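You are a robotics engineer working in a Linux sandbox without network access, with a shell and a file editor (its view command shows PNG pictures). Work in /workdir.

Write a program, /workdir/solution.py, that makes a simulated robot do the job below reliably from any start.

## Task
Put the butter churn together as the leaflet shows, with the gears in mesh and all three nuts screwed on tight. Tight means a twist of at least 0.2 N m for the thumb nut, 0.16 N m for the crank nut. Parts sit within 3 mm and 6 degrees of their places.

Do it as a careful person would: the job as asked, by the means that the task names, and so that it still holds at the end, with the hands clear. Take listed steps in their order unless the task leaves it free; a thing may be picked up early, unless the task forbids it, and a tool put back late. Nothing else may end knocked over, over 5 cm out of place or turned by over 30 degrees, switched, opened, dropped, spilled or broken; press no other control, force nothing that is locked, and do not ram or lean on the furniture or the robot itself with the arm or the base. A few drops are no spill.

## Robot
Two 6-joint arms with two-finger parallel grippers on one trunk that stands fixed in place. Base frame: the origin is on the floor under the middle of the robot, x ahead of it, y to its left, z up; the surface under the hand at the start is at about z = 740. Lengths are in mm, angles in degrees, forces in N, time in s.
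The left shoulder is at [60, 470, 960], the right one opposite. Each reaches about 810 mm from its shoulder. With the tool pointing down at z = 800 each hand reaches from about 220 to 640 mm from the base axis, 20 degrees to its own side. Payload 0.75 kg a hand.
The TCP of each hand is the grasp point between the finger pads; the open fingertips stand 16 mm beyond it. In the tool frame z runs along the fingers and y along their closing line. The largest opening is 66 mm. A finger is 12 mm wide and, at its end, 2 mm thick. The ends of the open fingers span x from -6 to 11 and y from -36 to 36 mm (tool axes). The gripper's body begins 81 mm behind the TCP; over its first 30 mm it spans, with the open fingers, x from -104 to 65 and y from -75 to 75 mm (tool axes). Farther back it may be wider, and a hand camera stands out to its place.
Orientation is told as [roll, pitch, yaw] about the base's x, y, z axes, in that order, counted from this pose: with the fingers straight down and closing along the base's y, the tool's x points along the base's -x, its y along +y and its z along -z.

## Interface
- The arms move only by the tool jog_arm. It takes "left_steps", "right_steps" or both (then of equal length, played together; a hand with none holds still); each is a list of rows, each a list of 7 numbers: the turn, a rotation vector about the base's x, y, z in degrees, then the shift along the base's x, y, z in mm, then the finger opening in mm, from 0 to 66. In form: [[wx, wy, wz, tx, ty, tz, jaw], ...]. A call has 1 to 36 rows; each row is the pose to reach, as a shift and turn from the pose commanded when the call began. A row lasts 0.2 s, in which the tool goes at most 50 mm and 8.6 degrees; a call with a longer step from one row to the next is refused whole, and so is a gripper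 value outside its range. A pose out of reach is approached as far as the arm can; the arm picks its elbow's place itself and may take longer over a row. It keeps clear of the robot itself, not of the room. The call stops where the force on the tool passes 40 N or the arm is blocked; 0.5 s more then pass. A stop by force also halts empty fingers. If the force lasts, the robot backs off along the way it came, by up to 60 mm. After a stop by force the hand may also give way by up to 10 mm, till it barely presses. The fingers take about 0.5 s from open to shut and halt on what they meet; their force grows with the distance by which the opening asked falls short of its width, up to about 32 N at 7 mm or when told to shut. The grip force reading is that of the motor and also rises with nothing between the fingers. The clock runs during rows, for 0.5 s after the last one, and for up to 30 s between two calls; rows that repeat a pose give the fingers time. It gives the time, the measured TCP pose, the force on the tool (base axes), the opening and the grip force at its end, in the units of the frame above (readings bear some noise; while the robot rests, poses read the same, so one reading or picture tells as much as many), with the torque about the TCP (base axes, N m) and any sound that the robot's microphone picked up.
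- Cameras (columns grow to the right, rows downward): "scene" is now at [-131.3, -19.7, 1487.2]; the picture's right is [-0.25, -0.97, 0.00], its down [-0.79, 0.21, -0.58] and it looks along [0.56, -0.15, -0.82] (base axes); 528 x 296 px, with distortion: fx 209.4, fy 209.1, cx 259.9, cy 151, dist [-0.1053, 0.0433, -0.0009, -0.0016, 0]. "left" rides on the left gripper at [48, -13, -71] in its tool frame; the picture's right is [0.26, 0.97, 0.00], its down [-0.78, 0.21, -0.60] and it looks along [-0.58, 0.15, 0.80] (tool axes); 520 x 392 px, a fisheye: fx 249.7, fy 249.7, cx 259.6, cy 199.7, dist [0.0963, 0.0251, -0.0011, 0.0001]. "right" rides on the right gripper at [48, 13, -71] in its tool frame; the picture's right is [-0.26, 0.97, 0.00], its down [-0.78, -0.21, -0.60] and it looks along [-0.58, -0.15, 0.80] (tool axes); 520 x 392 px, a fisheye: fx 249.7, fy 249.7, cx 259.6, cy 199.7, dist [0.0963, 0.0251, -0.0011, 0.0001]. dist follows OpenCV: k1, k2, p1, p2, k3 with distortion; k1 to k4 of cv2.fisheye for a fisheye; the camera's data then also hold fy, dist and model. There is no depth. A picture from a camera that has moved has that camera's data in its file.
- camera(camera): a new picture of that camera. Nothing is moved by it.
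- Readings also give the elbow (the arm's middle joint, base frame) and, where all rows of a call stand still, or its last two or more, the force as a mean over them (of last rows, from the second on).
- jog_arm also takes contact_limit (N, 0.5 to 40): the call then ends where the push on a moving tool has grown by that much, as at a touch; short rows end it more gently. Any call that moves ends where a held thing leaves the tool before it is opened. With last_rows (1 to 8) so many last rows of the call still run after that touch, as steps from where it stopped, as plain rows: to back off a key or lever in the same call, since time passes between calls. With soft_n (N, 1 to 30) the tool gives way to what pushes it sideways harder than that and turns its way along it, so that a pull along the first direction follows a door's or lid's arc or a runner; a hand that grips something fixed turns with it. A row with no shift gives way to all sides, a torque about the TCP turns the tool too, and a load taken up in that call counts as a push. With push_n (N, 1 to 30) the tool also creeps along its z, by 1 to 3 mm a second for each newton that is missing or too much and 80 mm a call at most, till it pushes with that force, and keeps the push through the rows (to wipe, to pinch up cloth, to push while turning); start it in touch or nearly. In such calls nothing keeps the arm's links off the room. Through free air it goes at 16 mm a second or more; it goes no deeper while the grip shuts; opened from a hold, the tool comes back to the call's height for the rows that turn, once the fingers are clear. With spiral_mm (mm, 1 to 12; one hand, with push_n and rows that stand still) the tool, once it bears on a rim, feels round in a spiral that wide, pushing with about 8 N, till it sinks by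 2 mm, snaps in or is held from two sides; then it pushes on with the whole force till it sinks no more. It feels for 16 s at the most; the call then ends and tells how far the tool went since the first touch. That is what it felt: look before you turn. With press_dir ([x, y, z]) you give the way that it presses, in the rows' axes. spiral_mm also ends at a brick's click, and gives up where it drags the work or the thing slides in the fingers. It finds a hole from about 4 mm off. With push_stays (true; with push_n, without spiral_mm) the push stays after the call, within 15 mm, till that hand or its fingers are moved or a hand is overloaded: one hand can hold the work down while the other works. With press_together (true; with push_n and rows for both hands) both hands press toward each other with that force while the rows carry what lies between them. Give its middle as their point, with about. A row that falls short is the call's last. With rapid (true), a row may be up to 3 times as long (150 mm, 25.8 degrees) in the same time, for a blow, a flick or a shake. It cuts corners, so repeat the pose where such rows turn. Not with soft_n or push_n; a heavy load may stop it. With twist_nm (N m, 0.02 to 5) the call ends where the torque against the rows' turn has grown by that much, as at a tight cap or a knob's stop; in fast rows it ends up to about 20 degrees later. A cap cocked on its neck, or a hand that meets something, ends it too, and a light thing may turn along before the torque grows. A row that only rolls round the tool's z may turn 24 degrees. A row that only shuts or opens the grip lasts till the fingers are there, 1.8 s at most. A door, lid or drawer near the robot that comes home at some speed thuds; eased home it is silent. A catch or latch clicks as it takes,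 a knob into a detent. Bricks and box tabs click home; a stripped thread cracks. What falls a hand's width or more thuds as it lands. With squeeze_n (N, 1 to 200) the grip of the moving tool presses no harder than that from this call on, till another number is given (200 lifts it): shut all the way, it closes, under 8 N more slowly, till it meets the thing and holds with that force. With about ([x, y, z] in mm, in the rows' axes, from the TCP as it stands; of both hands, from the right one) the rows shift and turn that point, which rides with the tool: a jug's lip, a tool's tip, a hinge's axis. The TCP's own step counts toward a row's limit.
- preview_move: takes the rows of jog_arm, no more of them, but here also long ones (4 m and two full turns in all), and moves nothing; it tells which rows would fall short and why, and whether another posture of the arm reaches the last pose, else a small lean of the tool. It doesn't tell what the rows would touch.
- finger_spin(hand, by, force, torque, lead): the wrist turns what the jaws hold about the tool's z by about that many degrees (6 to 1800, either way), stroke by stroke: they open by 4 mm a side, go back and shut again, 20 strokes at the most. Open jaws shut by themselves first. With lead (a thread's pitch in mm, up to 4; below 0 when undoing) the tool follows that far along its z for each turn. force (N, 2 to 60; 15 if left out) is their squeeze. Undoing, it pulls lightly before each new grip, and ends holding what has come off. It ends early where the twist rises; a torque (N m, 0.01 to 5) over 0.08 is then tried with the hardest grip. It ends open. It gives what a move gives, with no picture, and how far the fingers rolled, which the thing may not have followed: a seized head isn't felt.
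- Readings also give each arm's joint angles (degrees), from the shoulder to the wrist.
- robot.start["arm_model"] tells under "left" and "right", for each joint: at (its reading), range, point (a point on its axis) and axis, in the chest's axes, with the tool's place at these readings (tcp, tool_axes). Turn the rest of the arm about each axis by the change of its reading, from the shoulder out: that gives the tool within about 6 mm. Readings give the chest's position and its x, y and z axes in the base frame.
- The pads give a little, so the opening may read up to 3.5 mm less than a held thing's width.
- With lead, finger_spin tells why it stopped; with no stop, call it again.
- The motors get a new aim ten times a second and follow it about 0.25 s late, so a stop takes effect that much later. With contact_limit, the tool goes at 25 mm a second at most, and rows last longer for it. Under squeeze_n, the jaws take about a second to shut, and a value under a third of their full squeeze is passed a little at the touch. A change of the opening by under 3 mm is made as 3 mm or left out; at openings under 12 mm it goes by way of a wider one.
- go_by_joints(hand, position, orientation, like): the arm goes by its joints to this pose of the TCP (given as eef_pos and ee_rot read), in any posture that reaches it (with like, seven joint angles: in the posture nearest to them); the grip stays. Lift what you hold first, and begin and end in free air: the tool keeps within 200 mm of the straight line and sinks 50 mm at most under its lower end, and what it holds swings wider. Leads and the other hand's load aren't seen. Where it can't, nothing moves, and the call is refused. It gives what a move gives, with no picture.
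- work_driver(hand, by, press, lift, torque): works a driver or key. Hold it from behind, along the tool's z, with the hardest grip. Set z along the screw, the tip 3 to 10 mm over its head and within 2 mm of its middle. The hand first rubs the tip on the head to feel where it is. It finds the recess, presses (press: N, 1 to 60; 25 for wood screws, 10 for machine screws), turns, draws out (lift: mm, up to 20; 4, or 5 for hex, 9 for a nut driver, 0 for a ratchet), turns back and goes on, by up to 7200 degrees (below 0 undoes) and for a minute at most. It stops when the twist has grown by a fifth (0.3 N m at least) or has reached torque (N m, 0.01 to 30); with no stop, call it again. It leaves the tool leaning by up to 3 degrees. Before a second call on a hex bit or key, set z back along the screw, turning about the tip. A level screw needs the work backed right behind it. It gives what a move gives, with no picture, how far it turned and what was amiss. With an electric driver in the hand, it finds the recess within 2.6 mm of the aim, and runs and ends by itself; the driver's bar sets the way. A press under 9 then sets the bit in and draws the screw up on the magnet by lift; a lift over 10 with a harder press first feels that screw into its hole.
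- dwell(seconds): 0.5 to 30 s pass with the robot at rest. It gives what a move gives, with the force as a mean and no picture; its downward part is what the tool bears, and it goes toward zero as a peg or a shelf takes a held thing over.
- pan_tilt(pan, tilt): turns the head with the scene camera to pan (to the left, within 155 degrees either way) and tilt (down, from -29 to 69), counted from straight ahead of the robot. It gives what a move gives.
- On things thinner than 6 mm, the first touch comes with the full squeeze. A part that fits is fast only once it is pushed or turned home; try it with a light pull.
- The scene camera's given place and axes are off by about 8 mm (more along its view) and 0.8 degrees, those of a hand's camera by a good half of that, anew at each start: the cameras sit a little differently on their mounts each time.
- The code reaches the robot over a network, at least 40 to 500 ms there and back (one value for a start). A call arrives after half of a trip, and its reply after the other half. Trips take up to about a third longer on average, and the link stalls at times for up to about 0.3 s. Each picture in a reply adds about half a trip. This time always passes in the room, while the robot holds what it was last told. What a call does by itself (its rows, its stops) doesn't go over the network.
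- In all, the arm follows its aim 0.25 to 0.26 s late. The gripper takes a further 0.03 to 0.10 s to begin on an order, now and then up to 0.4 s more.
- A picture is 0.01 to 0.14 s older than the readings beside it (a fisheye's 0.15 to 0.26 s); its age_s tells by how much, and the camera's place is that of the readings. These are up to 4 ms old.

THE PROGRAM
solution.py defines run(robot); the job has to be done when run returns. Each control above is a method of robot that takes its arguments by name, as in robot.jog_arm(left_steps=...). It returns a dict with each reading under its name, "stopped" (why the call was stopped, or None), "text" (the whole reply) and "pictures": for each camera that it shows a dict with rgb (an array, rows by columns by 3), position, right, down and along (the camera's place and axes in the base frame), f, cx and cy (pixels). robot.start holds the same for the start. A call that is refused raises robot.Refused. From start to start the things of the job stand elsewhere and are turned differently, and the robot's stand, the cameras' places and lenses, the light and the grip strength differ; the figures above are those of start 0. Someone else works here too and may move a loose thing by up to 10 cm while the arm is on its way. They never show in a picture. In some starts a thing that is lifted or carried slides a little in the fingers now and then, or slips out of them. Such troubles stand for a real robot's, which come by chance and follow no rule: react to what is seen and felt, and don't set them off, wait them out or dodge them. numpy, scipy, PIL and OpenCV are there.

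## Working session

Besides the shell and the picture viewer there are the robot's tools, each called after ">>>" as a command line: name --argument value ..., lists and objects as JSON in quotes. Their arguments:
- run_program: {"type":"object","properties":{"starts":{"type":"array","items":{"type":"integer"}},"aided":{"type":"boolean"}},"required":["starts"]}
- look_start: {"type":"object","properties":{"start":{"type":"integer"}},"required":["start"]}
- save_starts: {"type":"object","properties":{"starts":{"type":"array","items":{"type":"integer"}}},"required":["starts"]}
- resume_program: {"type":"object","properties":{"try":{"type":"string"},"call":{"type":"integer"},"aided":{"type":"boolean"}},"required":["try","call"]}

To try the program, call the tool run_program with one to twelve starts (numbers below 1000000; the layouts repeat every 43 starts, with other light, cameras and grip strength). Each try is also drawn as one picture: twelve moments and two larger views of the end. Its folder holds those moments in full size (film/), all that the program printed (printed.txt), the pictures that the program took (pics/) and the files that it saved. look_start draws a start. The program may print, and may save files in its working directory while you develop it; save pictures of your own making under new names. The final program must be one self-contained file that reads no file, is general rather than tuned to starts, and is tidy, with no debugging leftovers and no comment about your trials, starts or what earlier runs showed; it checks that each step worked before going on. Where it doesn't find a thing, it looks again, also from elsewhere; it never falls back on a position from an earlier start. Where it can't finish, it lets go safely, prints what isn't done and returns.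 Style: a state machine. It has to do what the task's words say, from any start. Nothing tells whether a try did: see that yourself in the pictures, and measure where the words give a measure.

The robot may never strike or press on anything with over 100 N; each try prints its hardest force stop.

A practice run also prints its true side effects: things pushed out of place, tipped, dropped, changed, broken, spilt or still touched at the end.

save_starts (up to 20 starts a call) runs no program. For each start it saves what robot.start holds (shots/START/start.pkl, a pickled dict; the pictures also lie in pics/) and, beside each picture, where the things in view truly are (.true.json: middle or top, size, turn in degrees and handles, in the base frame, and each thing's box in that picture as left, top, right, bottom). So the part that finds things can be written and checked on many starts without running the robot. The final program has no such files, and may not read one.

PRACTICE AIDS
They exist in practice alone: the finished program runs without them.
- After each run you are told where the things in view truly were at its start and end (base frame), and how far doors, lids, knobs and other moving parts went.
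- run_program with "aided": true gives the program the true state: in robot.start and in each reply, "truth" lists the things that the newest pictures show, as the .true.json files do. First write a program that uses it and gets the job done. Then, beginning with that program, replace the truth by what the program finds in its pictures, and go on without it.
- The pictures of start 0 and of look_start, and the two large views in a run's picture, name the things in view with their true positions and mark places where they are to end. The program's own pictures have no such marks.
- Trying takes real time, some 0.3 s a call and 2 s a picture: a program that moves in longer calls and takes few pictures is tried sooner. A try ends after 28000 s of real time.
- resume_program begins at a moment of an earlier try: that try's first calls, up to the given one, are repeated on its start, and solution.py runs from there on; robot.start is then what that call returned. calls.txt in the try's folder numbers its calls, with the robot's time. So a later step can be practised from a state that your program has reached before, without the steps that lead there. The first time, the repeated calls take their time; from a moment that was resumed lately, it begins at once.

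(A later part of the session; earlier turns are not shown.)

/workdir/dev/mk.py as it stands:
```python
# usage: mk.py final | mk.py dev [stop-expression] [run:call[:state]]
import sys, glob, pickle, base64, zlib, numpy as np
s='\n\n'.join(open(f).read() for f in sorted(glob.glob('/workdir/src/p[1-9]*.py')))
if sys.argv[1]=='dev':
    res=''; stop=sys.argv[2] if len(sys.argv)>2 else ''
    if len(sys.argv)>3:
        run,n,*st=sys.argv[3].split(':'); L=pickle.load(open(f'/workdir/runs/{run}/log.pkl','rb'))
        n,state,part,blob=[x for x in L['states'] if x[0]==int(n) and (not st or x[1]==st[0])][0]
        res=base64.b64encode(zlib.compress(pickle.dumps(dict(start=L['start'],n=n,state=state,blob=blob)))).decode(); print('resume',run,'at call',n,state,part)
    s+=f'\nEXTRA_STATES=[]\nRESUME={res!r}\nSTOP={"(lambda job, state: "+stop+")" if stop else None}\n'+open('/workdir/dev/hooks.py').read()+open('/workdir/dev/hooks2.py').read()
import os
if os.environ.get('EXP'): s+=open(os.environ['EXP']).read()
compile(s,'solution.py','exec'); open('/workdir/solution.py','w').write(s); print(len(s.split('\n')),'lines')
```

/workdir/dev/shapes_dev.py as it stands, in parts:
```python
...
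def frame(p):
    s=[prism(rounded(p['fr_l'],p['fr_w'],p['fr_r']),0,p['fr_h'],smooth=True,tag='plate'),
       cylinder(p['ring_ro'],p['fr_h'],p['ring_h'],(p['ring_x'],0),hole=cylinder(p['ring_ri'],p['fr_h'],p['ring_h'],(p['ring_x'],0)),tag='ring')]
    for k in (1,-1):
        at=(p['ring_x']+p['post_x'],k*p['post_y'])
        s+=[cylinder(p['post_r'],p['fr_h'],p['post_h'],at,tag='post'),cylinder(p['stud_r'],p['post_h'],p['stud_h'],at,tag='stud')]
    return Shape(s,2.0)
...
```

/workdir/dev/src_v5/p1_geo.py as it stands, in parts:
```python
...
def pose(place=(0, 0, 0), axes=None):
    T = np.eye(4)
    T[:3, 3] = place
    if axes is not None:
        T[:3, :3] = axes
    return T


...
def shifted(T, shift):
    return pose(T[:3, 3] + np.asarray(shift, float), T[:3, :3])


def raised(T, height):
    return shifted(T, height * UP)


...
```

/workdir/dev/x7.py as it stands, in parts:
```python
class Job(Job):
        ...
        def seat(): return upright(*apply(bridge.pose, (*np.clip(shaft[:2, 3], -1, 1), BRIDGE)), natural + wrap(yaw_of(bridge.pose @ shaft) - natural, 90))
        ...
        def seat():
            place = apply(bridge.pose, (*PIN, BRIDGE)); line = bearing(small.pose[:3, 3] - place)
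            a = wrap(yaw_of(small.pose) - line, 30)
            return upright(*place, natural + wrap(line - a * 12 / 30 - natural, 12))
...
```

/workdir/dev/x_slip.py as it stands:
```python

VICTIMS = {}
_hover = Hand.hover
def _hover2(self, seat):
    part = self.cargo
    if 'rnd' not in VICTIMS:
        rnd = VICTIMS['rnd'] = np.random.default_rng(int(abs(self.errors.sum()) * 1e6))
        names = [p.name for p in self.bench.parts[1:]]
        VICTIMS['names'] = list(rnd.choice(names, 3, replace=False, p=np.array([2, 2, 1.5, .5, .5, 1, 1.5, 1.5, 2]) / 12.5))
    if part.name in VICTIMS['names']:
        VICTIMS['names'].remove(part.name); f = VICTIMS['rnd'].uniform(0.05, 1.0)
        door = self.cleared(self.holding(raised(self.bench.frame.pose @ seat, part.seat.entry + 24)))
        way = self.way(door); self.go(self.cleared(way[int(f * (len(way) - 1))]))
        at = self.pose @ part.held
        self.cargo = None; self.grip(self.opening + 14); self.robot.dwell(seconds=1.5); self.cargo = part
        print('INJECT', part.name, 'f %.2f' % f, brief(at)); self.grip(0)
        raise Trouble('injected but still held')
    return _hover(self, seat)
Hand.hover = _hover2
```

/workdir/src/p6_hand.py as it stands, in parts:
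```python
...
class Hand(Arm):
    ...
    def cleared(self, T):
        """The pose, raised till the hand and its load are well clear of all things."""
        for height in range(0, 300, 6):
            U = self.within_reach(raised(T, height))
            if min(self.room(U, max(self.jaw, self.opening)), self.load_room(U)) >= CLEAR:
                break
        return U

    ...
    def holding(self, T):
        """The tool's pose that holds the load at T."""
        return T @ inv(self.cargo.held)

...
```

>>> resume_program --try "047_start89" --call 176 --aided true

```text
start 89: the program ran to its end; ended at 505 s after 81 calls; force stops 0; side effects: none; picture: runs/052_start89/film.png
truly, at the start (base frame, mm): churn frame middle [523.0, 90.0, 814.0], turned -90.0 degrees; churn jar middle [591.0, 251.0, 796.0], turned -90.0 degrees; churn paddle middle [544.0, 533.0, 817.0], turned -136.0 degrees; churn lid middle [589.0, 384.0, 759.0], turned -90.0 degrees; churn bridge middle [578.0, -130.0, 768.0], turned -90.0 degrees; small gear middle [538.0, -62.0, 754.0], turned -90.0 degrees; large gear middle [456.0, -78.0, 760.0], turned -90.0 degrees; crank middle [433.0, -208.0, 763.0], turned -90.0 degrees; thumb nut middle [510.0, -310.0, 747.0], turned 169.0 degrees; thumb nut middle [551.0, -240.0, 753.0], turned -176.0 degrees; crank nut middle [492.0, -252.0, 755.0], turned 68.0 degrees; coffee jug middle [627.0, 750.0, 975.0], turned 0.0 degrees; tablet dish middle [490.0, 945.0, 910.0], turned 180.0 degrees; enamel tray middle [518.0, -160.0, 747.0], turned -90.0 degrees; right buffet top drawer middle [575.0, 950.0, 776.0], slid to 0.0 (shut 0.0, open 290.0); radio tuning knob middle [749.0, 691.0, 956.0], turned to 0.0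 degrees (shut 0.0, open 270.0)
truly, at the end (base frame, mm): churn frame middle [286.0, -39.0, 814.0], turned -97.0 degrees; churn jar middle [287.0, -41.0, 802.0], turned -150.0 degrees; churn paddle middle [287.0, -41.0, 829.0], turned 17.0 degrees; churn lid middle [589.0, 384.0, 759.0], turned -90.0 degrees; churn bridge middle [578.0, -130.0, 768.0], turned -90.0 degrees; small gear middle [538.0, -62.0, 754.0], turned -90.0 degrees; large gear middle [456.0, -78.0, 760.0], turned -90.0 degrees; crank middle [433.0, -208.0, 763.0], turned -90.0 degrees; thumb nut middle [510.0, -310.0, 747.0], turned 169.0 degrees; thumb nut middle [551.0, -240.0, 753.0], turned -176.0 degrees; crank nut middle [492.0, -252.0, 755.0], turned 68.0 degrees; enamel tray middle [518.0, -160.0, 747.0], turned -90.0 degrees
truly, parts that move: right buffet top drawer slides from 0 (shut) to 290 (open) mm: 0 at the start, 0 to 0 on the way, 0 at the end; radio tuning knob turns from 0 (shut) to 270 (open) degrees: 0 at the start, 0 to 0 on the way, 0 at the end; radio volume knob turns from 0 (shut) to 270 (open) degrees: 0 at the start, 0 to 0 on the way, 0 at the end
 calls 257 cpu 54 MB 123
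```

```bash
cd /workdir; grep -v "see frame\|see jar" runs/052_start89/out.txt | cut -c1-150 | head -50; cd dev;  python3 mk.py dev "job.bench.named['small gear'].done or job.setbacks[job.part]>=5" 047_start92:565:recover
```

```text
== 176 recover paddle t=317.0 real=0
  180 slide  gap  F [ 0. -0. -4.] []
  181 slide  gap  F [-0.  0. -4.] []
== 181 aim paddle t=324.8 real=3
== 184 find paddle t=330.7 real=6
  186 see paddle 0.14/728/0.00 BAD by [-9.4 19.9  0.5  0.  -0.  -0.3] err [112.9 -19.9  23.5] -39.3 tilt 90
186 discover paddle -
  188 see paddle 0.23/730/0.00 BAD by [-3.9  7.5 -0.2  0.  -0.1 -2.3] err [118.5 -32.2  22.8] -41.3 tilt 90
188 discover paddle [452 457 766] t90 err [ 49.5 -58.2  48.5] -44.3 tilt 90
== 188 pick paddle t=345.4 real=23
  grasp left paddle at [452. 457. 766.] cost 18.6 lean 108 tip 103 open 36 world 24 j [-40.  41. -14.] room 5.0 stretch 329
  190 see paddle 0.55/569/1.58 by [ 0.5  1.6  2.7 -0.2 -0.2 -0.8] err [ 46.7 -57.1  49.3] 44.8 tilt 90
  190 see paddle 0.41/578/1.30 by [ 0.5 -0.6  1.4  0.4  0.2  0. ] err [-9.4 11.1 48.5] 44.7 tilt 90
  192 see paddle 0.61/602/1.55 by [-0.8  0.6  0.5 -0.4  0.1 -0. ] err [ 46.5 -56.7  50.2] -44.8 tilt 90
  192 see paddle 0.50/608/1.41 by [ 1.3 -0.5  2.1  1.1  0.5  0. ] err [-9.1 11.1 49. ] 44.8 tilt 90
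  197 settle 4  [ 0.6  0.1 -0.2 -0.7  0.   0.9]
  199 clasp paddle 9.0 (8.6) force 22.2
  201 see paddle* 0.52/181/1.09 by [ 1.5 -0.  -0.5  0.2 -0.5 -0.1] err [ 47.1 -56.7  48.5] -45.0 tilt 90
  201 see paddle* 0.49/179/1.00 by [-0.6  5.4  0.2  3.2  0.7  0.6] err [ 44.9 -57.7  53.8] 44.3 tilt 90
  201 see paddle* 0.46/157/1.11 by [ 1.2 -5.8 -0.5 -1.2  0.   0.8] err [ 54.9 -59.2  44.5] -42.7 tilt 90
  201 see paddle* 0.47/157/1.12 by [ 1.2 -5.8  6.4 -1.2  0.1  0.8] err [ 54.9 -59.3  44.5] -42.8 tilt 90
  201 see paddle* 0.48/157/1.13 by [ 1.2 -5.8 13.3 -1.   0.1  0.8] err [ 55.  -59.4  44.5] -42.8 tilt 90
  201 see paddle* 0.42/124/0.94 by [-1.   0.5 -1.9 -0.5  0.2  0.3] err [ 67.  -78.3  50.1] -43.6 tilt 90
  201 see paddle* 0.45/127/1.00 by [ 2.   0.2  3.4  0.9 -0.7  0.5] err [ 66.6 -80.9  47.8] 45.0 tilt 90
== 201 put_on paddle t=369.9 real=36
  seat None held [ 98.7   0.9  23.3 106.6 -61.7 -76.6]
== 201 set_aside paddle t=369.9 real=36
  spot (366.9,425.0,770.3 yaw -60.0 tilt 90.0) tool lean 18 joints [ 16.  18. 132.  27.  40.  50.] 28s
  205 see paddle* 0.54/170/1.10 by [ 0.6 -0.1 -0.6 -1.5 -0.8  1.3] err [39.9 60.6 49.4] -27.8 tilt 91
  207 dip [ 0.   0.  -8.3] gap  F [1. 1. 7.] []
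  208 dip [ 0  0 -3] gap  F [-1. -0.  6.] []
  209 dip [ 0  0 -3] gap  F [-1.  2. 10.] []
  210 dip [ 0  0 -3] gap  F [-2.  2. 18.] []
== 213 aim paddle t=422.2 real=84
== 215 find paddle t=428.1 real=86
  217 see paddle 0.65/720/1.63 by [ -5.    7.2  -3.8   2.2   0.5 -16.7] err [31.5 63.3 53.9] -43.9 tilt 90
  217 see paddle 0.43/724/1.25 by [ 1.8 -1.7 -0.1 -0.8 -1.8 -0.1] err [ -6.6 -18.1  51.5] -44.7 tilt 90
== 217 pick paddle t=432.9 real=89
  grasp left paddle at [367. 428. 771.] cost 7.7 lean 56 tip 103 open 36 world 36 j [-42.  54. -31.] room 26.8 stretch 329
  219 see paddle 0.68/512/1.55 by [ 3.7 -1.8  0.1 -0.6 -1.6 -1.1] err [32.9 62.6 50.1] 44.3 tilt 90
  219 see paddle 0.60/408/1.48 by [ 0.4 -0.4  1.1 -0.2 -0.  -0.1] err [ -5.6 -17.2  49.5] 44.3 tilt 90
  221 see paddle 0.73/447/1.62 by [-0.1 -0.1 -0.3 -0.2 -0.1  0. ] err [32.8 62.9 50.1] 44.3 tilt 90
  221 see paddle 0.62/335/1.51 by [ 0.3 -0.2  1.2  0.1 -0.1 -0.1] err [ -5.5 -16.8  49.7] 44.0 tilt 90
  227 clasp paddle 9.0 (8.6) force 22.3
  229 see paddle* 0.68/356/1.72 by [ 0.4 -1.6 -1.1 -0.3  0.3  0.2] err [32.9 63.5 48.3] -43.8 tilt 89
  229 see paddle* 0.67/359/1.71 by [ 0.4 -1.6 -1.1 -0.2  0.4  0.2] err [32.9 63.6 48.3] -43.7 tilt 89
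  229 see paddle* 0.67/358/1.71 by [ 0.4 -1.6  5.9 -0.2  0.4  0.2] err [32.9 63.6 48.3] -43.7 tilt 89
  229 see paddle* 0.68/358/1.72 by [ 0.4 -1.6 12.8 -0.2  0.4  0.2] err [32.9 63.6 48.2] -43.8 tilt 89
  229 see paddle* 0.68/358/1.72 by [ 0.4 -1.7 19.8 -0.2  0.4  0.2] err [33.  63.6 48.2] -43.8 tilt 89
  229 see paddle* 0.29/312/0.00 BAD by [ 5.3 -5.2  3.4 -1.7 -1.9 -1.1] err [44.  84.2 42.1] 44.5 tilt 89
resume 047_start92 at call 565 recover small gear
2377 lines
```

>>> resume_program --try "047_start92" --call 565 --aided true

```text
start 92: the program ran to its end; ended at 1212 s after 37 calls; force stops 0; side effects: none; picture: runs/053_start92/film.png
truly, at the start (base frame, mm): churn frame middle [540.0, -66.0, 814.0], turned -87.0 degrees; churn jar middle [591.0, 101.0, 796.0], turned -90.0 degrees; churn paddle middle [566.0, 383.0, 817.0], turned -163.0 degrees; churn lid middle [589.0, 234.0, 759.0], turned -90.0 degrees; churn bridge middle [578.0, -280.0, 768.0], turned -90.0 degrees; small gear middle [538.0, -212.0, 754.0], turned -90.0 degrees; large gear middle [456.0, -228.0, 760.0], turned -90.0 degrees; crank middle [433.0, -358.0, 763.0], turned -90.0 degrees; thumb nut middle [615.0, -390.0, 753.0], turned -65.0 degrees; thumb nut middle [509.0, -421.0, 753.0], turned -143.0 degrees; crank nut middle [498.0, -330.0, 755.0], turned -90.0 degrees; enamel tray middle [518.0, -310.0, 747.0], turned -90.0 degrees; enamel tray middle [589.0, 220.0, 750.0], turned -90.0 degrees; butter churn leaflet middle [748.0, -60.0, 873.0], turned -90.0 degrees
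truly, at the end (base frame, mm): churn frame middle [296.0, -62.0, 814.0], turned -88.0 degrees; churn jar middle [297.0, -62.0, 802.0], turned -109.0 degrees; churn paddle middle [297.0, -63.0, 829.0], turned 46.0 degrees; churn lid middle [297.0, -62.0, 859.0], turned -140.0 degrees; churn bridge middle [287.0, -62.0, 895.0], turned -88.0 degrees; small gear middle [297.0, -63.0, 890.0], turned -134.0 degrees; large gear middle [456.0, -228.0, 760.0], turned -90.0 degrees; crank middle [433.0, -358.0, 763.0], turned -90.0 degrees; thumb nut middle [320.0, -126.0, 888.0], turned -120.0 degrees; thumb nut middle [316.0, 2.0, 888.0], turned -91.0 degrees; crank nut middle [498.0, -330.0, 755.0], turned -90.0 degrees; coffee jug middle [627.0, 600.0, 975.0], turned 0.0 degrees; enamel tray middle [518.0, -310.0, 747.0], turned -90.0 degrees; enamel tray middle [589.0, 220.0, 750.0], turned -90.0 degrees; butter churn leaflet middle [748.0, -60.0, 873.0], turned -90.0 degrees; radio tuning knob middle [749.0, 541.0, 956.0], turned to 0.0 degrees (shut 0.0, open 270.0)
truly, parts that move: radio tuning knob turns from 0 (shut) to 270 (open) degrees: 0 at the start, 0 to 0 on the way, 0 at the end
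 calls 602 cpu 15 MB 119
```

```bash
cd /workdir; grep -v "see frame\|see jar\|see bridge\|see paddle\|see large\|see crank" runs/053_start92/out.txt | cut -c1-150 | head -60
```

```text
== 565 recover small gear t=1138.1 real=0
  566 slide  gap  F [ 0.  0. -5.] []
  570 slide  gap  F [ 0.  0. -4.] []
== 570 aim small gear t=1147.4 real=3
== 573 find small gear t=1152.2 real=6
  575 see small gear 0.00/0/0.00 BAD by [-0. -0.  0.  0.  0.  0.]
575 discover small gear -
  577 see small gear 0.44/419/0.00 BAD by [ 0.8  0.2  0.2  0.  -0.  -3.4] err [ 1.1  0.9 -1.6] 28.6
  577 see small gear 0.37/466/0.80 by [-0.  -0.2 -0.1 -0.  -0.   1.8] err [ 1.1  0.8 15.1] 29.7
577 discover small gear [357 -99 750] err [ 1.1  1.  -1.8] 28.0
== 577 pick small gear t=1161.2 real=13
  grasp right small gear at [357. -99. 750.] cost 11.5 lean 39 tip 11.3 open 36 world 39 j [  29.   92. -138.] room -0.7 stretch 552
  579 see small gear 0.59/402/1.51 by [-1.3  0.6  1.7  0.   0.1  1.9] err [-0.1  1.7 -0.1] 29.8
  579 see small gear 0.42/407/0.81 by [-2.6 -0.7  5.9  0.1 -0.1 -1.4] err [2.5 0.9 9.1] -13.4
  581 see small gear 0.57/390/1.58 by [ 0.1 -0.3  0.8  0.1 -0.1  1. ] err [0.  1.4 0.6] 30.8
  581 see small gear 0.46/392/1.18 by [-1.1 -0.3  4.6  0.  -0.1 -0.2] err [ 1.1  1.1 10.4] 0.1
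  585 clasp small gear 17.9 (17.9) force 33.1
  587 see small gear* 0.67/342/1.76 by [ 1.1 -0.1  0.5 -0.1 -0.5 59.8] err [0.7 0.8 1.4] 0.6
  587 see small gear* 0.67/342/1.77 by [ 1.1 -0.1  0.5 -0.1 -0.5 59.9] err [0.7 0.7 1.4] 0.6
== 587 put_on small gear t=1185.3 real=30
  seat (0.8,-0.3,140.7 yaw 45.5 tilt 0.0) held [ -16.4    0.   -23.9  -40.3   25.2 -109.9]
  591 see small gear* 0.71/342/1.76 by [ 0.  -0.5  0.2 -0.2  0.2 -0.5] err [0.6 0.2 1.5] 0.5
  593 see small gear* 0.70/341/1.76 by [ 0.1 -0.2  0.1  0.1 -0.3 -0.6] err [ 0.4 -0.2  0.9] 0.2
  596 see small gear* 0.66/341/1.73 by [ 0.1 -0.2  0.1  0.1 -0.2 -0.5] err [0.  0.3 1.6] 0.1
  597 dip [  0.7   0.6 -12. ] gap [-0.  -0.8 -9.2  1.2 -1.   0.7] F [-3. -2.  0.] []
  598 dip [ -0.  -0. -12.] gap [-0.  -1.6 -0.5  1.7 -1.8  0.8] F [-8. -7.  4.] []
== 601 inspect small gear t=1211.1 real=46
  602 see small gear 0.76/401/1.74 by [-2.3 -0.6  0.3 -0.1 -0.6  0.1] err [0.1 0.4 1.2] 0.7
== 602 aim large gear t=1211.1 real=47
```

```bash
cd /workdir/dev;  python3 mk.py dev "job.setbacks[job.part]>=5" 047_start95:697:recover
```

```text
resume 047_start95 at call 697 recover crank nut
2377 lines
```

>>> resume_program --try "047_start95" --call 697 --aided true

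```text
start 95: the program ran to its end; ended at 1974 s after 168 calls; force stops 0; side effects: none; picture: runs/054_start95/film.png
truly, at the start (base frame, mm): churn frame middle [523.0, 40.0, 814.0], turned -90.0 degrees; churn jar middle [591.0, 201.0, 796.0], turned -90.0 degrees; churn paddle middle [553.0, 484.0, 817.0], turned 37.0 degrees; churn lid middle [589.0, 334.0, 759.0], turned -90.0 degrees; churn bridge middle [578.0, -180.0, 768.0], turned -90.0 degrees; small gear middle [538.0, -112.0, 754.0], turned -90.0 degrees; large gear middle [456.0, -128.0, 760.0], turned -90.0 degrees; crank middle [282.0, -252.0, 757.0], turned 87.0 degrees; thumb nut middle [593.0, -308.0, 753.0], turned -90.0 degrees; thumb nut middle [494.0, -288.0, 753.0], turned 8.0 degrees; crank nut middle [498.0, -230.0, 755.0], turned -90.0 degrees; enamel tray middle [518.0, -210.0, 747.0], turned -90.0 degrees; butter churn leaflet middle [748.0, 40.0, 873.0], turned -90.0 degrees; enamel tray middle [589.0, 320.0, 750.0], turned -90.0 degrees
truly, at the end (base frame, mm): churn frame middle [289.0, -40.0, 814.0], turned -99.0 degrees; churn jar middle [290.0, -41.0, 802.0], turned -141.0 degrees; churn paddle middle [289.0, -41.0, 829.0], turned -33.0 degrees; churn lid middle [290.0, -41.0, 859.0], turned -62.0 degrees; churn bridge middle [280.0, -39.0, 895.0], turned -99.0 degrees; small gear middle [290.0, -41.0, 890.0], turned -121.0 degrees; large gear middle [248.0, -34.0, 895.0], turned -92.0 degrees; crank middle [249.0, -30.0, 919.0], turned 88.0 degrees; thumb nut middle [321.0, 19.0, 888.0], turned 44.0 degrees; thumb nut middle [301.0, -107.0, 888.0], turned -117.0 degrees; crank nut middle [248.0, -34.0, 919.0], turned 171.0 degrees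; enamel tray middle [518.0, -210.0, 747.0], turned -90.0 degrees; enamel tray middle [588.0, 320.0, 750.0], turned -90.0 degrees; coffee jug middle [627.0, 700.0, 975.0], turned 0.0 degrees
truly, parts that move: radio tuning knob turns from 0 (shut) to 270 (open) degrees: 0 at the start, 0 to 0 on the way, 0 at the end; radio volume knob turns from 0 (shut) to 270 (open) degrees: 0 at the start, 0 to 0 on the way, 0 at the end
pick: the crank nut is not where it was
put_on: the thread of the crank nut did not take
The churn is put together. calls 865 cpu 55 MB 121
```

```bash
cd /workdir; grep -v "see frame\|see jar\|see bridge\|see paddle\|see large\|roll " runs/054_start95/out.txt | cut -c1-150 | head -60
```

```text
== 697 recover crank nut t=1564.3 real=0
  698 slide  gap  F [-1.  1. -4.] []
  702 slide  gap  F [ 1.  0. -4.] []
== 702 aim crank nut t=1574.2 real=3
== 705 find crank nut t=1580.2 real=6
  709 see crank nut 0.91/141/1.68 by [-0.1 -1.8  3.7 -0.  -0.1 -0. ] err [ 3.8 -1.   1.9]
  709 see crank nut 0.24/166/0.00 BAD by [ 2.6 -4.3  1.6  0.1  0.1 -0. ] err [ 1.2 -5.2 10.9]
709 discover crank nut [336 -98 767] t14 err [ 2.5 -2.2 14.6]
== 709 pick crank nut t=1588.5 real=14
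  grasp right crank nut at [336. -98. 767.] cost 17.4 lean 51 tip 7.5 open 40 world 49 j [  58.   66. -151.] room 3.8 stretch 455
  712 see crank nut 0.64/253/1.74 by [  0.5  -4.7 -11.7  -9.9  10.1  -0. ] err [ 5.1 -5.   2.6]
  712 see crank nut 0.39/282/0.00 BAD by [ 2.4  2.9 -7.  -0.1  0.1 -0.4] err [ 2.6 -1.8 19.5]
  714 see crank nut 0.44/190/0.00 BAD by [-2.5  2.7 -2.6  0.1 -0.1 -0. ] err [ 2.7 -2.1 -0. ]
  714 see crank nut 0.35/287/0.00 BAD by [ 0.5  0.5 -6.4 -0.1  0.1 -0.2] err [ 2.2 -1.6 18.9]
pick: the crank nut is not where it was
== 714 recover crank nut t=1616.9 real=33
  715 slide  gap  F [ 2. -0. -5.] []
  716 slide  gap  F [ 5.  3. -5.] []
== 716 aim crank nut t=1622.2 real=34
== 723 find crank nut t=1636.4 real=40
  727 see crank nut 0.79/163/1.58 by [-1.5  4.2 -0.3 -0.  -0.1 -0.1] err [ 3.8 -0.7  2.3]
  727 see crank nut 0.35/171/0.00 BAD by [-1.9  1.5 -2.7 -0.1 -0.1  0. ] err [ 5.7  0.8 15.2]
727 discover crank nut -
== 727 pick crank nut t=1644.2 real=46
  grasp right crank nut at [338. -97. 750.] cost 20.4 lean 39 tip 7.5 open 40 world 39 j [44. 69. 51.] room 0.9 stretch 484
  730 see crank nut 0.63/222/1.81 by [-2.8 -0.3  1.2 -0.1 -0.   0.3] err [ 1.  -0.8 -0.6]
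  730 see crank nut 0.21/221/0.00 BAD by [ 3.7  2.2 -2.4 -0.1  0.1 -0. ] err [-2.6  1.6 14.9]
  732 see crank nut 0.72/217/1.94 by [ 0.2  0.8  0.6  0.  -0.1  0. ] err [1.2 0.  0. ]
  732 see crank nut 0.35/291/0.00 BAD by [ 0.1  0.1 -6.4 -0.  -0.  -0.3] err [ 1.1  0.1 18.9]
  736 clasp crank nut 24.6 (24.7) force 32.8
  738 see crank nut* 0.99/150/2.67 by [-0.6  0.2 -0.6 -0.1  0.5 -0.6] err [ 0.7  0.2 -0.6]
  738 see crank nut* 0.97/141/2.64 by [-0.6  0.2 -0.7 -0.1  0.5 -0.2] err [ 0.6  0.1 -0.7]
== 738 put_on crank nut t=1677.0 real=64
  seat None held [ 10.7  -0.1 -21.8 -11.6 -37.8  31.6]
== 738 set_aside crank nut t=1677.0 real=64
  spot (340.0,-240.0,740.0 yaw 60.0 tilt 0.0) tool lean 39 joints [35. 48. 83.  9. 89.  6.] 9s
  741 see crank nut* 1.00/147/2.91 by [ 0.3 -0.1  0.5  0.   0.  -0. ] err [ 2.9 -0.1  0.6]
  743 dip [ 0.   0.  -8.9] gap  F [2. 3. 6.] []
  744 dip [ 0  0 -3] gap  F [-2. -1.  8.] []
== 747 aim crank nut t=1708.4 real=83
== 751 find crank nut t=1716.2 real=87
  753 see crank nut 0.83/223/2.10 by [-1.1 -1.7  0.2 -0.   0.  -2.3] err [ 4.2 -1.2  0.2]
  753 see crank nut 0.56/305/1.46 by [-0.3 -0.2 -4.1  0.  -0.   5.9] err [ 4.5 -1.  18.4]
== 753 pick crank nut t=1721.1 real=89
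  grasp right crank nut at [ 341. -240.  740.] cost 0.0 lean 0 tip 7.5 open 40 world 0 j [ 3. 38. -0.] room 21.8 stretch 363
  755 see crank nut 0.67/220/1.95 by [ 0.3  1.7  1.   0.  -0.1  1. ] err [ 2.9 -0.1  1. ]
  755 see crank nut 0.47/298/1.27 by [-0.2 -0.  -5.5  0.  -0.1  0.1] err [ 3.1  0.  19.8]
  757 see crank nut 0.65/221/1.79 by [-0.   0.6  0.8 -0.  -0.1 -0.1] err [2.4 0.2 1.7]
  757 see crank nut 0.45/298/1.13 by [-0.5 -0.1 -6.  -0.  -0.1  0. ] err [ 2.7  0.5 20.3]
  762 clasp crank nut 24.6 (24.7) force 33.2
  764 see crank nut* 0.88/138/1.83 by [ 1.4 -0.4 -1.1  0.8  1.8  0. ] err [3.2 0.4 0.2]
  764 see crank nut* 0.90/138/1.85 by [ 1.4 -0.4 -1.2  0.8  1.7  0. ] err [3.3 0.4 0.2]
  764 see crank nut* 0.90/138/1.85 by [ 1.4 -0.4  5.8  0.8  1.7  0. ] err [3.3 0.4 0.1]
== 764 put_on crank nut t=1739.5 real=96
  seat (-42.6,0.4,170.2 yaw -103.2 tilt 0.0) held [  0.5   0.  -24.5   0.5   1.9  18.6]
  769 see crank nut* 0.75/138/1.35 by [-0.   0.  -0.2  0.   0.   0. ] err [ 3.5 -0.3  3.5] tilt 2
  769 see crank nut* 0.75/138/1.35 by [-0.   0.  -0.2  0.   0.   0. ] err [ 3.5 -0.3  3.5] tilt 2
  772 see crank nut* 0.78/138/1.37 by [-0.  -0.  -0.2 -0.  -0.  -0. ] err [ 3.1 -0.2  3.3] tilt 2
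  775 see crank nut* 0.72/138/1.42 by [ 0.1 -0.  -0.3 -0.  -0.1 -0. ] err [ 3.2 -0.4  3.1] tilt 3
  776 dip [ 0.5 -0.1 -9.6] gap [-0.6 -0.8 -7.6  1.   0.2 -0.3] F [-3. -9.  5.] []
```

```bash
cd /workdir/dev; sed "s/^        VICTIMS\['names'\] = .*/        VICTIMS['names'] = ['jar', 'paddle']/" x_slip.py > x_slip2.py; python3 - <<'E'
s=open('x_slip2.py').read()
s=s.replace("door = self.cleared(self.holding(raised(self.bench.frame.pose @ seat, part.seat.entry + 24)))","frame = self.bench.frame; door = self.cleared(self.holding(shifted(frame.pose @ seat, frame.pose[:3, :3] @ part.seat.door) if part.seat.door else raised(frame.pose @ seat, part.seat.entry + 24)))")
open('x_slip2.py','w').write(s)
E
EXP=x_slip2.py python3 mk.py dev "job.bench.named['paddle'].done or job.setbacks[job.part]>=5"
```

```text
2396 lines
```

>>> run_program --starts '[129,131,134,137,140,143,146,149]' --aided true

```text
start 129: the program ran to its end; ended at 469 s after 255 calls; force stops 0; side effects: none; picture: runs/055_start129/film.png
truly, at the start (base frame, mm): churn frame middle [523.0, -60.0, 814.0], turned -90.0 degrees; churn jar middle [591.0, 101.0, 796.0], turned -90.0 degrees; churn paddle middle [589.0, 348.0, 817.0], turned -90.0 degrees; churn lid middle [589.0, 234.0, 759.0], turned -90.0 degrees; churn bridge middle [578.0, -280.0, 768.0], turned -90.0 degrees; small gear middle [538.0, -212.0, 754.0], turned -90.0 degrees; large gear middle [456.0, -228.0, 760.0], turned -90.0 degrees; crank middle [263.0, -429.0, 757.0], turned 99.0 degrees; thumb nut middle [593.0, -408.0, 753.0], turned -90.0 degrees; thumb nut middle [547.0, -394.0, 753.0], turned 178.0 degrees; crank nut middle [445.0, -313.0, 755.0], turned 26.0 degrees; enamel tray middle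 [518.0, -310.0, 747.0], turned -90.0 degrees; enamel tray middle [589.0, 220.0, 750.0], turned -90.0 degrees; butter churn leaflet middle [748.0, -60.0, 873.0], turned -90.0 degrees
truly, at the end (base frame, mm): churn frame middle [302.0, -57.0, 814.0], turned -92.0 degrees; churn jar middle [303.0, -59.0, 802.0], turned -70.0 degrees; churn paddle middle [303.0, -60.0, 829.0], turned -82.0 degrees; churn bridge middle [578.0, -280.0, 768.0], turned -90.0 degrees; small gear middle [538.0, -212.0, 754.0], turned -90.0 degrees; large gear middle [456.0, -228.0, 760.0], turned -90.0 degrees; crank middle [263.0, -429.0, 757.0], turned 99.0 degrees; thumb nut middle [593.0, -408.0, 753.0], turned -90.0 degrees; thumb nut middle [547.0, -394.0, 753.0], turned 178.0 degrees; crank nut middle [445.0, -313.0, 755.0], turned 26.0 degrees; enamel tray middle [518.0, -310.0, 747.0], turned -90.0 degrees; enamel tray middle [588.0, 220.0, 750.0], turned -90.0 degrees
truly, parts that move: radio tuning knob turns from 0 (shut) to 270 (open) degrees: 0 at the start, 0 to 0 on the way, 0 at the end; radio volume knob turns from 0 (shut) to 270 (open) degrees: 0 at the start, 0 to 0 on the way, 0 at the end
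INJECT jar f 0.13 (566.9,94.5,806.8 yaw 24.6 tilt 1.0)
put_on: the jar slipped out of the left hand
pick: the jar is not where it was
INJECT paddle f 0.83 (352.7,23.7,921.8 yaw -42.0 tilt 0.3)
put_on: the paddle slipped out of the left hand calls 255 cpu 195 MB 152

start 131: the program ran to its end; ended at 484 s after 278 calls; force stops 0; side effects: none; picture: runs/055_start131/film.png
truly, at the start (base frame, mm): churn frame middle [523.0, 40.0, 814.0], turned -90.0 degrees; churn jar middle [591.0, 201.0, 796.0], turned -90.0 degrees; churn paddle middle [589.0, 448.0, 817.0], turned -90.0 degrees; churn lid middle [589.0, 334.0, 759.0], turned -90.0 degrees; churn bridge middle [578.0, -180.0, 768.0], turned -90.0 degrees; small gear middle [538.0, -112.0, 754.0], turned -90.0 degrees; large gear middle [456.0, -128.0, 760.0], turned -90.0 degrees; crank middle [421.0, -377.0, 757.0], turned 158.0 degrees; thumb nut middle [679.0, -383.0, 754.0], turned -98.0 degrees; thumb nut middle [505.0, -310.0, 753.0], turned -2.0 degrees; crank nut middle [498.0, -230.0, 755.0], turned -90.0 degrees; enamel tray middle [517.0, -210.0, 747.0], turned -90.0 degrees; enamel tray middle [589.0, 320.0, 750.0], turned -90.0 degrees
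truly, at the end (base frame, mm): churn frame middle [293.0, -46.0, 814.0], turned -98.0 degrees; churn jar middle [293.0, -48.0, 802.0], turned -159.0 degrees; churn paddle middle [293.0, -48.0, 829.0], turned -148.0 degrees; churn bridge middle [578.0, -180.0, 768.0], turned -90.0 degrees; small gear middle [538.0, -112.0, 754.0], turned -90.0 degrees; large gear middle [456.0, -128.0, 760.0], turned -90.0 degrees; crank middle [421.0, -377.0, 757.0], turned 158.0 degrees; thumb nut middle [679.0, -383.0, 754.0], turned -98.0 degrees; thumb nut middle [505.0, -310.0, 753.0], turned -2.0 degrees; crank nut middle [498.0, -230.0, 755.0], turned -90.0 degrees; enamel tray middle [517.0, -210.0, 747.0], turned -90.0 degrees
truly, parts that move: radio tuning knob turns from 0 (shut) to 270 (open) degrees: 0 at the start, 0 to 0 on the way, 0 at the end; radio volume knob turns from 0 (shut) to 270 (open) degrees: 0 at the start, 0 to 0 on the way, 0 at the end
INJECT jar f 0.27 (541.4,149.1,803.8 yaw 2.1 tilt 0.9)
put_on: the jar slipped out of the left hand
pick: the left hand cannot reach [534.  74. 866.]
INJECT paddle f 0.50 (437.8,205.3,843.0 yaw -28.5 tilt 0.3)
put_on: the paddle slipped out of the left hand calls 278 cpu 204 MB 158

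start 134: the program ran to its end; ended at 446 s after 228 calls; force stops 0; side effects: none; picture: runs/055_start134/film.png
truly, at the start (base frame, mm): churn frame middle [523.0, 40.0, 814.0], turned -90.0 degrees; churn jar middle [591.0, 201.0, 796.0], turned -90.0 degrees; churn paddle middle [558.0, 442.0, 817.0], turned -4.0 degrees; churn lid middle [589.0, 334.0, 759.0], turned -90.0 degrees; churn bridge middle [578.0, -180.0, 768.0], turned -90.0 degrees; small gear middle [538.0, -112.0, 754.0], turned -90.0 degrees; large gear middle [456.0, -128.0, 760.0], turned -90.0 degrees; crank middle [433.0, -258.0, 763.0], turned -90.0 degrees; thumb nut middle [595.0, -294.0, 753.0], turned -84.0 degrees; thumb nut middle [496.0, -276.0, 753.0], turned -24.0 degrees; crank nut middle [499.0, -320.0, 755.0], turned -96.0 degrees; enamel tray middle [589.0, 320.0, 750.0], turned -90.0 degrees; enamel tray middle [518.0, -210.0, 747.0], turned -90.0 degrees; butter churn leaflet middle [748.0, 40.0, 873.0], turned -90.0 degrees
truly, at the end (base frame, mm): churn frame middle [292.0, -43.0, 814.0], turned -95.0 degrees; churn jar middle [293.0, -45.0, 802.0], turned -130.0 degrees; churn paddle middle [293.0, -45.0, 829.0], turned -72.0 degrees; churn bridge middle [578.0, -180.0, 768.0], turned -90.0 degrees; small gear middle [538.0, -112.0, 754.0], turned -90.0 degrees; large gear middle [456.0, -128.0, 760.0], turned -90.0 degrees; crank middle [433.0, -258.0, 763.0], turned -90.0 degrees; thumb nut middle [595.0, -294.0, 753.0], turned -84.0 degrees; thumb nut middle [496.0, -276.0, 753.0], turned -24.0 degrees; crank nut middle [499.0, -320.0, 755.0], turned -96.0 degrees; enamel tray middle [518.0, -210.0, 747.0], turned -90.0 degrees
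truly, parts that move: radio tuning knob turns from 0 (shut) to 270 (open) degrees: 0 at the start, 0 to 0 on the way, 0 at the end; radio volume knob turns from 0 (shut) to 270 (open) degrees: 0 at the start, 0 to 0 on the way, 0 at the end
INJECT jar f 0.20 (551.6,154.3,807.2 yaw -11.8 tilt 0.7)
put_on: the jar slipped out of the left hand
INJECT paddle f 0.69 (387.3,122.7,861.4 yaw -48.6 tilt 0.2)
put_on: the paddle slipped out of the left hand calls 228 cpu 201 MB 157

start 137: the program ran to its end; ended at 446 s after 249 calls; force stops 0; side effects: none; picture: runs/055_start137/film.png
truly, at the start (base frame, mm): churn frame middle [523.0, -10.0, 814.0], turned -90.0 degrees; churn jar middle [591.0, 151.0, 796.0], turned -90.0 degrees; churn paddle middle [543.0, 430.0, 817.0], turned -133.0 degrees; churn lid middle [589.0, 284.0, 759.0], turned -90.0 degrees; churn bridge middle [578.0, -230.0, 768.0], turned -90.0 degrees; small gear middle [538.0, -162.0, 754.0], turned -90.0 degrees; large gear middle [456.0, -178.0, 760.0], turned -90.0 degrees; crank middle [342.0, -318.0, 757.0], turned 173.0 degrees; thumb nut middle [593.0, -358.0, 753.0], turned -90.0 degrees; thumb nut middle [504.0, -338.0, 753.0], turned 17.0 degrees; crank nut middle [480.0, -288.0, 755.0], turned -66.0 degrees; tablet dish middle [490.0, 845.0, 910.0], turned 180.0 degrees; coffee jug middle [627.0, 650.0, 975.0], turned 0.0 degrees; right buffet top drawer middle [575.0, 850.0, 776.0], slid to 0.0 (shut 0.0, open 290.0); enamel tray middle [518.0, -260.0, 747.0], turned -90.0 degrees; radio volume knob middle [749.0, 638.0, 956.0], turned to 0.0 degrees (shut 0.0, open 270.0)
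truly, at the end (base frame, mm): churn frame middle [294.0, -48.0, 814.0], turned -93.0 degrees; churn jar middle [294.0, -50.0, 802.0], turned -128.0 degrees; churn paddle middle [282.0, 195.0, 765.0], turned -74.0 degrees; churn lid middle [588.0, 284.0, 759.0], turned -90.0 degrees; churn bridge middle [578.0, -230.0, 768.0], turned -90.0 degrees; small gear middle [538.0, -162.0, 754.0], turned -90.0 degrees; large gear middle [456.0, -178.0, 760.0], turned -90.0 degrees; crank middle [342.0, -318.0, 757.0], turned 173.0 degrees; thumb nut middle [593.0, -358.0, 753.0], turned -90.0 degrees; thumb nut middle [504.0, -338.0, 753.0], turned 17.0 degrees; crank nut middle [480.0, -288.0, 755.0], turned -66.0 degrees; enamel tray middle [588.0, 270.0, 750.0], turned -90.0 degrees; enamel tray middle [518.0, -260.0, 747.0], turned -90.0 degrees
truly, parts that move: right buffet top drawer slides from 0 (shut) to 290 (open) mm: 0 at the start, 0 to 0 on the way, 0 at the end; radio volume knob turns from 0 (shut) to 270 (open) degrees: 0 at the start, 0 to 0 on the way, 0 at the end; radio tuning knob turns from 0 (shut) to 270 (open) degrees: 0 at the start, 0 to 0 on the way, 0 at the end
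INJECT jar f 0.99 (402.2,-36.9,801.2 yaw -10.7 tilt 0.4)
put_on: the jar slipped out of the left hand
INJECT paddle f 0.60 (394.5,158.8,851.2 yaw 14.2 tilt 0.3)
put_on: the paddle slipped out of the left hand
pick: the paddle is not where it was
pick: the left arm was stopped: out of reach
pick: the left arm was stopped: out of reach
pick: the left arm was stopped: out of reach calls 249 cpu 210 MB 154

start 140: the program ran to its end; ended at 558 s after 287 calls; force stops 0; side effects: none; picture: runs/055_start140/film.png
truly, at the start (base frame, mm): churn frame middle [523.0, -60.0, 814.0], turned -90.0 degrees; churn jar middle [592.0, 101.0, 796.0], turned -90.0 degrees; churn paddle middle [577.0, 369.0, 817.0], turned -36.0 degrees; churn lid middle [596.0, 243.0, 760.0], turned 17.0 degrees; churn bridge middle [578.0, -280.0, 768.0], turned -90.0 degrees; small gear middle [538.0, -212.0, 754.0], turned -90.0 degrees; large gear middle [456.0, -228.0, 760.0], turned -90.0 degrees; crank middle [433.0, -358.0, 763.0], turned -90.0 degrees; thumb nut middle [617.0, -413.0, 753.0], turned -70.0 degrees; thumb nut middle [528.0, -408.0, 753.0], turned -90.0 degrees; crank nut middle [498.0, -330.0, 755.0], turned -90.0 degrees; enamel tray middle [590.0, 220.0, 750.0], turned -90.0 degrees; enamel tray middle [518.0, -310.0, 747.0], turned -90.0 degrees; butter churn leaflet middle [748.0, -60.0, 873.0], turned -90.0 degrees
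truly, at the end (base frame, mm): churn frame middle [294.0, -59.0, 814.0], turned -88.0 degrees; churn jar middle [293.0, -61.0, 802.0], turned -59.0 degrees; churn paddle middle [293.0, -61.0, 829.0], turned -176.0 degrees; churn lid middle [596.0, 243.0, 760.0], turned 17.0 degrees; churn bridge middle [578.0, -280.0, 768.0], turned -90.0 degrees; small gear middle [538.0, -212.0, 754.0], turned -90.0 degrees; large gear middle [456.0, -228.0, 760.0], turned -90.0 degrees; crank middle [433.0, -358.0, 763.0], turned -90.0 degrees; thumb nut middle [617.0, -413.0, 753.0], turned -70.0 degrees; thumb nut middle [528.0, -408.0, 753.0], turned -90.0 degrees; crank nut middle [498.0, -330.0, 755.0], turned -90.0 degrees; enamel tray middle [518.0, -310.0, 747.0], turned -90.0 degrees
truly, parts that move: radio tuning knob turns from 0 (shut) to 270 (open) degrees: 0 at the start, 0 to 0 on the way, 0 at the end; radio volume knob turns from 0 (shut) to 270 (open) degrees: 0 at the start, 0 to 0 on the way, 0 at the end
INJECT jar f 0.91 (420.4,-29.1,791.3 yaw -22.4 tilt 0.5)
put_on: the jar slipped out of the left hand
INJECT paddle f 0.92 (322.8,-11.6,921.4 yaw 5.9 tilt 0.3)
put_on: the paddle slipped out of the left hand
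find: the paddle is gone from its place calls 287 cpu 423 MB 177

start 143: the program ran to its end; ended at 479 s after 229 calls; force stops 0; side effects: none; picture: runs/055_start143/film.png
truly, at the start (base frame, mm): churn frame middle [523.0, 40.0, 814.0], turned -90.0 degrees; churn jar middle [591.0, 201.0, 796.0], turned -90.0 degrees; churn paddle middle [589.0, 448.0, 817.0], turned -90.0 degrees; churn lid middle [589.0, 334.0, 759.0], turned -90.0 degrees; churn bridge middle [578.0, -180.0, 768.0], turned -90.0 degrees; small gear middle [538.0, -112.0, 754.0], turned -90.0 degrees; large gear middle [456.0, -128.0, 760.0], turned -90.0 degrees; crank middle [273.0, -255.0, 757.0], turned 110.0 degrees; thumb nut middle [615.0, -303.0, 753.0], turned -123.0 degrees; thumb nut middle [556.0, -292.0, 753.0], turned 61.0 degrees; crank nut middle [488.0, -258.0, 755.0], turned -140.0 degrees; tablet dish middle [490.0, 895.0, 910.0], turned 180.0 degrees; coffee jug middle [627.0, 700.0, 975.0], turned 0.0 degrees; enamel tray middle [518.0, -210.0, 747.0], turned -90.0 degrees; right buffet top drawer middle [575.0, 900.0, 776.0], slid to 0.0 (shut 0.0, open 290.0); radio volume knob middle [749.0, 688.0, 956.0], turned to 0.0 degrees (shut 0.0, open 270.0)
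truly, at the end (base frame, mm): churn frame middle [290.0, -37.0, 814.0], turned -97.0 degrees; churn jar middle [290.0, -37.0, 802.0], turned -132.0 degrees; churn paddle middle [290.0, -36.0, 829.0], turned -147.0 degrees; churn bridge middle [578.0, -180.0, 768.0], turned -90.0 degrees; small gear middle [538.0, -112.0, 754.0], turned -90.0 degrees; large gear middle [456.0, -128.0, 760.0], turned -90.0 degrees; crank middle [273.0, -255.0, 757.0], turned 110.0 degrees; thumb nut middle [615.0, -303.0, 753.0], turned -123.0 degrees; thumb nut middle [556.0, -292.0, 753.0], turned 61.0 degrees; crank nut middle [488.0, -258.0, 755.0], turned -140.0 degrees; enamel tray middle [518.0, -210.0, 747.0], turned -90.0 degrees
truly, parts that move: right buffet top drawer slides from 0 (shut) to 290 (open) mm: 0 at the start, 0 to 0 on the way, 0 at the end; radio volume knob turns from 0 (shut) to 270 (open) degrees: 0 at the start, 0 to 0 on the way, 0 at the end; radio tuning knob turns from 0 (shut) to 270 (open) degrees: 0 at the start, 0 to 0 on the way, 0 at the end
INJECT jar f 0.52 (492.3,71.5,791.2 yaw -2.0 tilt 0.4)
put_on: the jar slipped out of the left hand
INJECT paddle f 0.51 (445.0,201.3,843.5 yaw -29.1 tilt 0.3)
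put_on: the paddle slipped out of the left hand calls 229 cpu 192 MB 153

start 146: the program ran to its end; ended at 601 s after 250 calls; force stops 0; side effects: none; picture: runs/055_start146/film.png
truly, at the start (base frame, mm): churn frame middle [521.0, 38.0, 814.0], turned -91.0 degrees; churn jar middle [572.0, 246.0, 796.0], turned -91.0 degrees; churn paddle middle [531.0, 488.0, 817.0], turned 175.0 degrees; churn lid middle [571.0, 379.0, 759.0], turned -91.0 degrees; churn bridge middle [578.0, -180.0, 768.0], turned -90.0 degrees; small gear middle [538.0, -112.0, 754.0], turned -90.0 degrees; large gear middle [456.0, -128.0, 760.0], turned -90.0 degrees; crank middle [286.0, -226.0, 757.0], turned 91.0 degrees; thumb nut middle [619.0, -303.0, 753.0], turned -33.0 degrees; thumb nut middle [483.0, -323.0, 753.0], turned 125.0 degrees; crank nut middle [498.0, -230.0, 755.0], turned -90.0 degrees; tablet dish middle [490.0, 895.0, 910.0], turned 180.0 degrees; coffee jug middle [627.0, 700.0, 975.0], turned 0.0 degrees; enamel tray middle [518.0, -210.0, 747.0], turned -90.0 degrees; right buffet top drawer middle [575.0, 900.0, 776.0], slid to 0.0 (shut 0.0, open 290.0); radio volume knob middle [749.0, 688.0, 956.0], turned to 0.0 degrees (shut 0.0, open 270.0)
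truly, at the end (base frame, mm): churn frame middle [294.0, -42.0, 814.0], turned -98.0 degrees; churn jar middle [295.0, -41.0, 802.0], turned -120.0 degrees; churn paddle middle [361.0, 117.0, 811.0], turned -33.0 degrees; churn lid middle [571.0, 379.0, 759.0], turned -91.0 degrees; churn bridge middle [578.0, -180.0, 768.0], turned -90.0 degrees; small gear middle [538.0, -112.0, 754.0], turned -90.0 degrees; large gear middle [456.0, -128.0, 760.0], turned -90.0 degrees; crank middle [286.0, -226.0, 757.0], turned 91.0 degrees; thumb nut middle [619.0, -303.0, 753.0], turned -33.0 degrees; thumb nut middle [483.0, -323.0, 753.0], turned 125.0 degrees; crank nut middle [498.0, -230.0, 755.0], turned -90.0 degrees; enamel tray middle [571.0, 365.0, 750.0], turned -91.0 degrees; enamel tray middle [518.0, -210.0, 747.0], turned -90.0 degrees; butter churn leaflet middle [748.0, 40.0, 873.0], turned -90.0 degrees
truly, parts that move: right buffet top drawer slides from 0 (shut) to 290 (open) mm: 0 at the start, 0 to 0 on the way, 0 at the end; radio volume knob turns from 0 (shut) to 270 (open) degrees: 0 at the start, 0 to 0 on the way, 0 at the end; radio tuning knob turns from 0 (shut) to 270 (open) degrees: 0 at the start, 0 to 0 on the way, 0 at the end
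INJECT jar f 0.68 (453.0,47.0,793.4 yaw -31.3 tilt 0.4)
put_on: the jar slipped out of the left hand
INJECT paddle f 0.08 (513.5,453.8,808.6 yaw -9.0 tilt 0.3)
put_on: the paddle slipped out of the left hand
put_on: the left arm was stopped: out of reach
set_aside: the left arm was stopped: out of reach
put_on: the left arm was stopped: out of reach
set_aside: the left arm was stopped: out of reach calls 250 cpu 230 MB 157

start 149: the program ran to its end; ended at 423 s after 240 calls; force stops 0; side effects: none; picture: runs/055_start149/film.png
truly, at the start (base frame, mm): churn frame middle [523.0, 40.0, 814.0], turned -90.0 degrees; churn jar middle [591.0, 201.0, 796.0], turned -90.0 degrees; churn paddle middle [620.0, 479.0, 817.0], turned 42.0 degrees; churn lid middle [589.0, 334.0, 759.0], turned -90.0 degrees; churn bridge middle [578.0, -180.0, 768.0], turned -90.0 degrees; small gear middle [538.0, -112.0, 754.0], turned -90.0 degrees; large gear middle [456.0, -128.0, 760.0], turned -90.0 degrees; crank middle [433.0, -258.0, 763.0], turned -90.0 degrees; thumb nut middle [593.0, -308.0, 753.0], turned -90.0 degrees; thumb nut middle [491.0, -277.0, 753.0], turned -138.0 degrees; crank nut middle [491.0, -210.0, 755.0], turned -117.0 degrees; enamel tray middle [518.0, -210.0, 747.0], turned -90.0 degrees; tablet dish middle [490.0, 895.0, 910.0], turned 180.0 degrees; coffee jug middle [627.0, 700.0, 975.0], turned 0.0 degrees; right buffet top drawer middle [575.0, 900.0, 776.0], slid to 0.0 (shut 0.0, open 290.0); radio volume knob middle [749.0, 688.0, 956.0], turned to 0.0 degrees (shut 0.0, open 270.0)
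truly, at the end (base frame, mm): churn frame middle [284.0, -44.0, 814.0], turned -98.0 degrees; churn jar middle [284.0, -44.0, 802.0], turned -61.0 degrees; churn paddle middle [284.0, -44.0, 829.0], turned -20.0 degrees; churn bridge middle [578.0, -180.0, 768.0], turned -90.0 degrees; small gear middle [538.0, -112.0, 754.0], turned -90.0 degrees; large gear middle [456.0, -128.0, 760.0], turned -90.0 degrees; crank middle [433.0, -258.0, 763.0], turned -90.0 degrees; thumb nut middle [593.0, -308.0, 753.0], turned -90.0 degrees; thumb nut middle [491.0, -277.0, 753.0], turned -138.0 degrees; crank nut middle [491.0, -210.0, 755.0], turned -117.0 degrees; enamel tray middle [518.0, -210.0, 747.0], turned -90.0 degrees
truly, parts that move: right buffet top drawer slides from 0 (shut) to 290 (open) mm: 0 at the start, 0 to 0 on the way, 0 at the end; radio volume knob turns from 0 (shut) to 270 (open) degrees: 0 at the start, 0 to 0 on the way, 0 at the end; radio tuning knob turns from 0 (shut) to 270 (open) degrees: 0 at the start, 0 to 0 on the way, 0 at the end
INJECT jar f 0.99 (400.0,-38.6,798.6 yaw -35.3 tilt 0.2)
put_on: the jar slipped out of the left hand
INJECT paddle f 0.13 (576.0,415.2,798.3 yaw 34.1 tilt 0.8)
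put_on: the paddle slipped out of the left hand calls 240 cpu 207 MB 157
```

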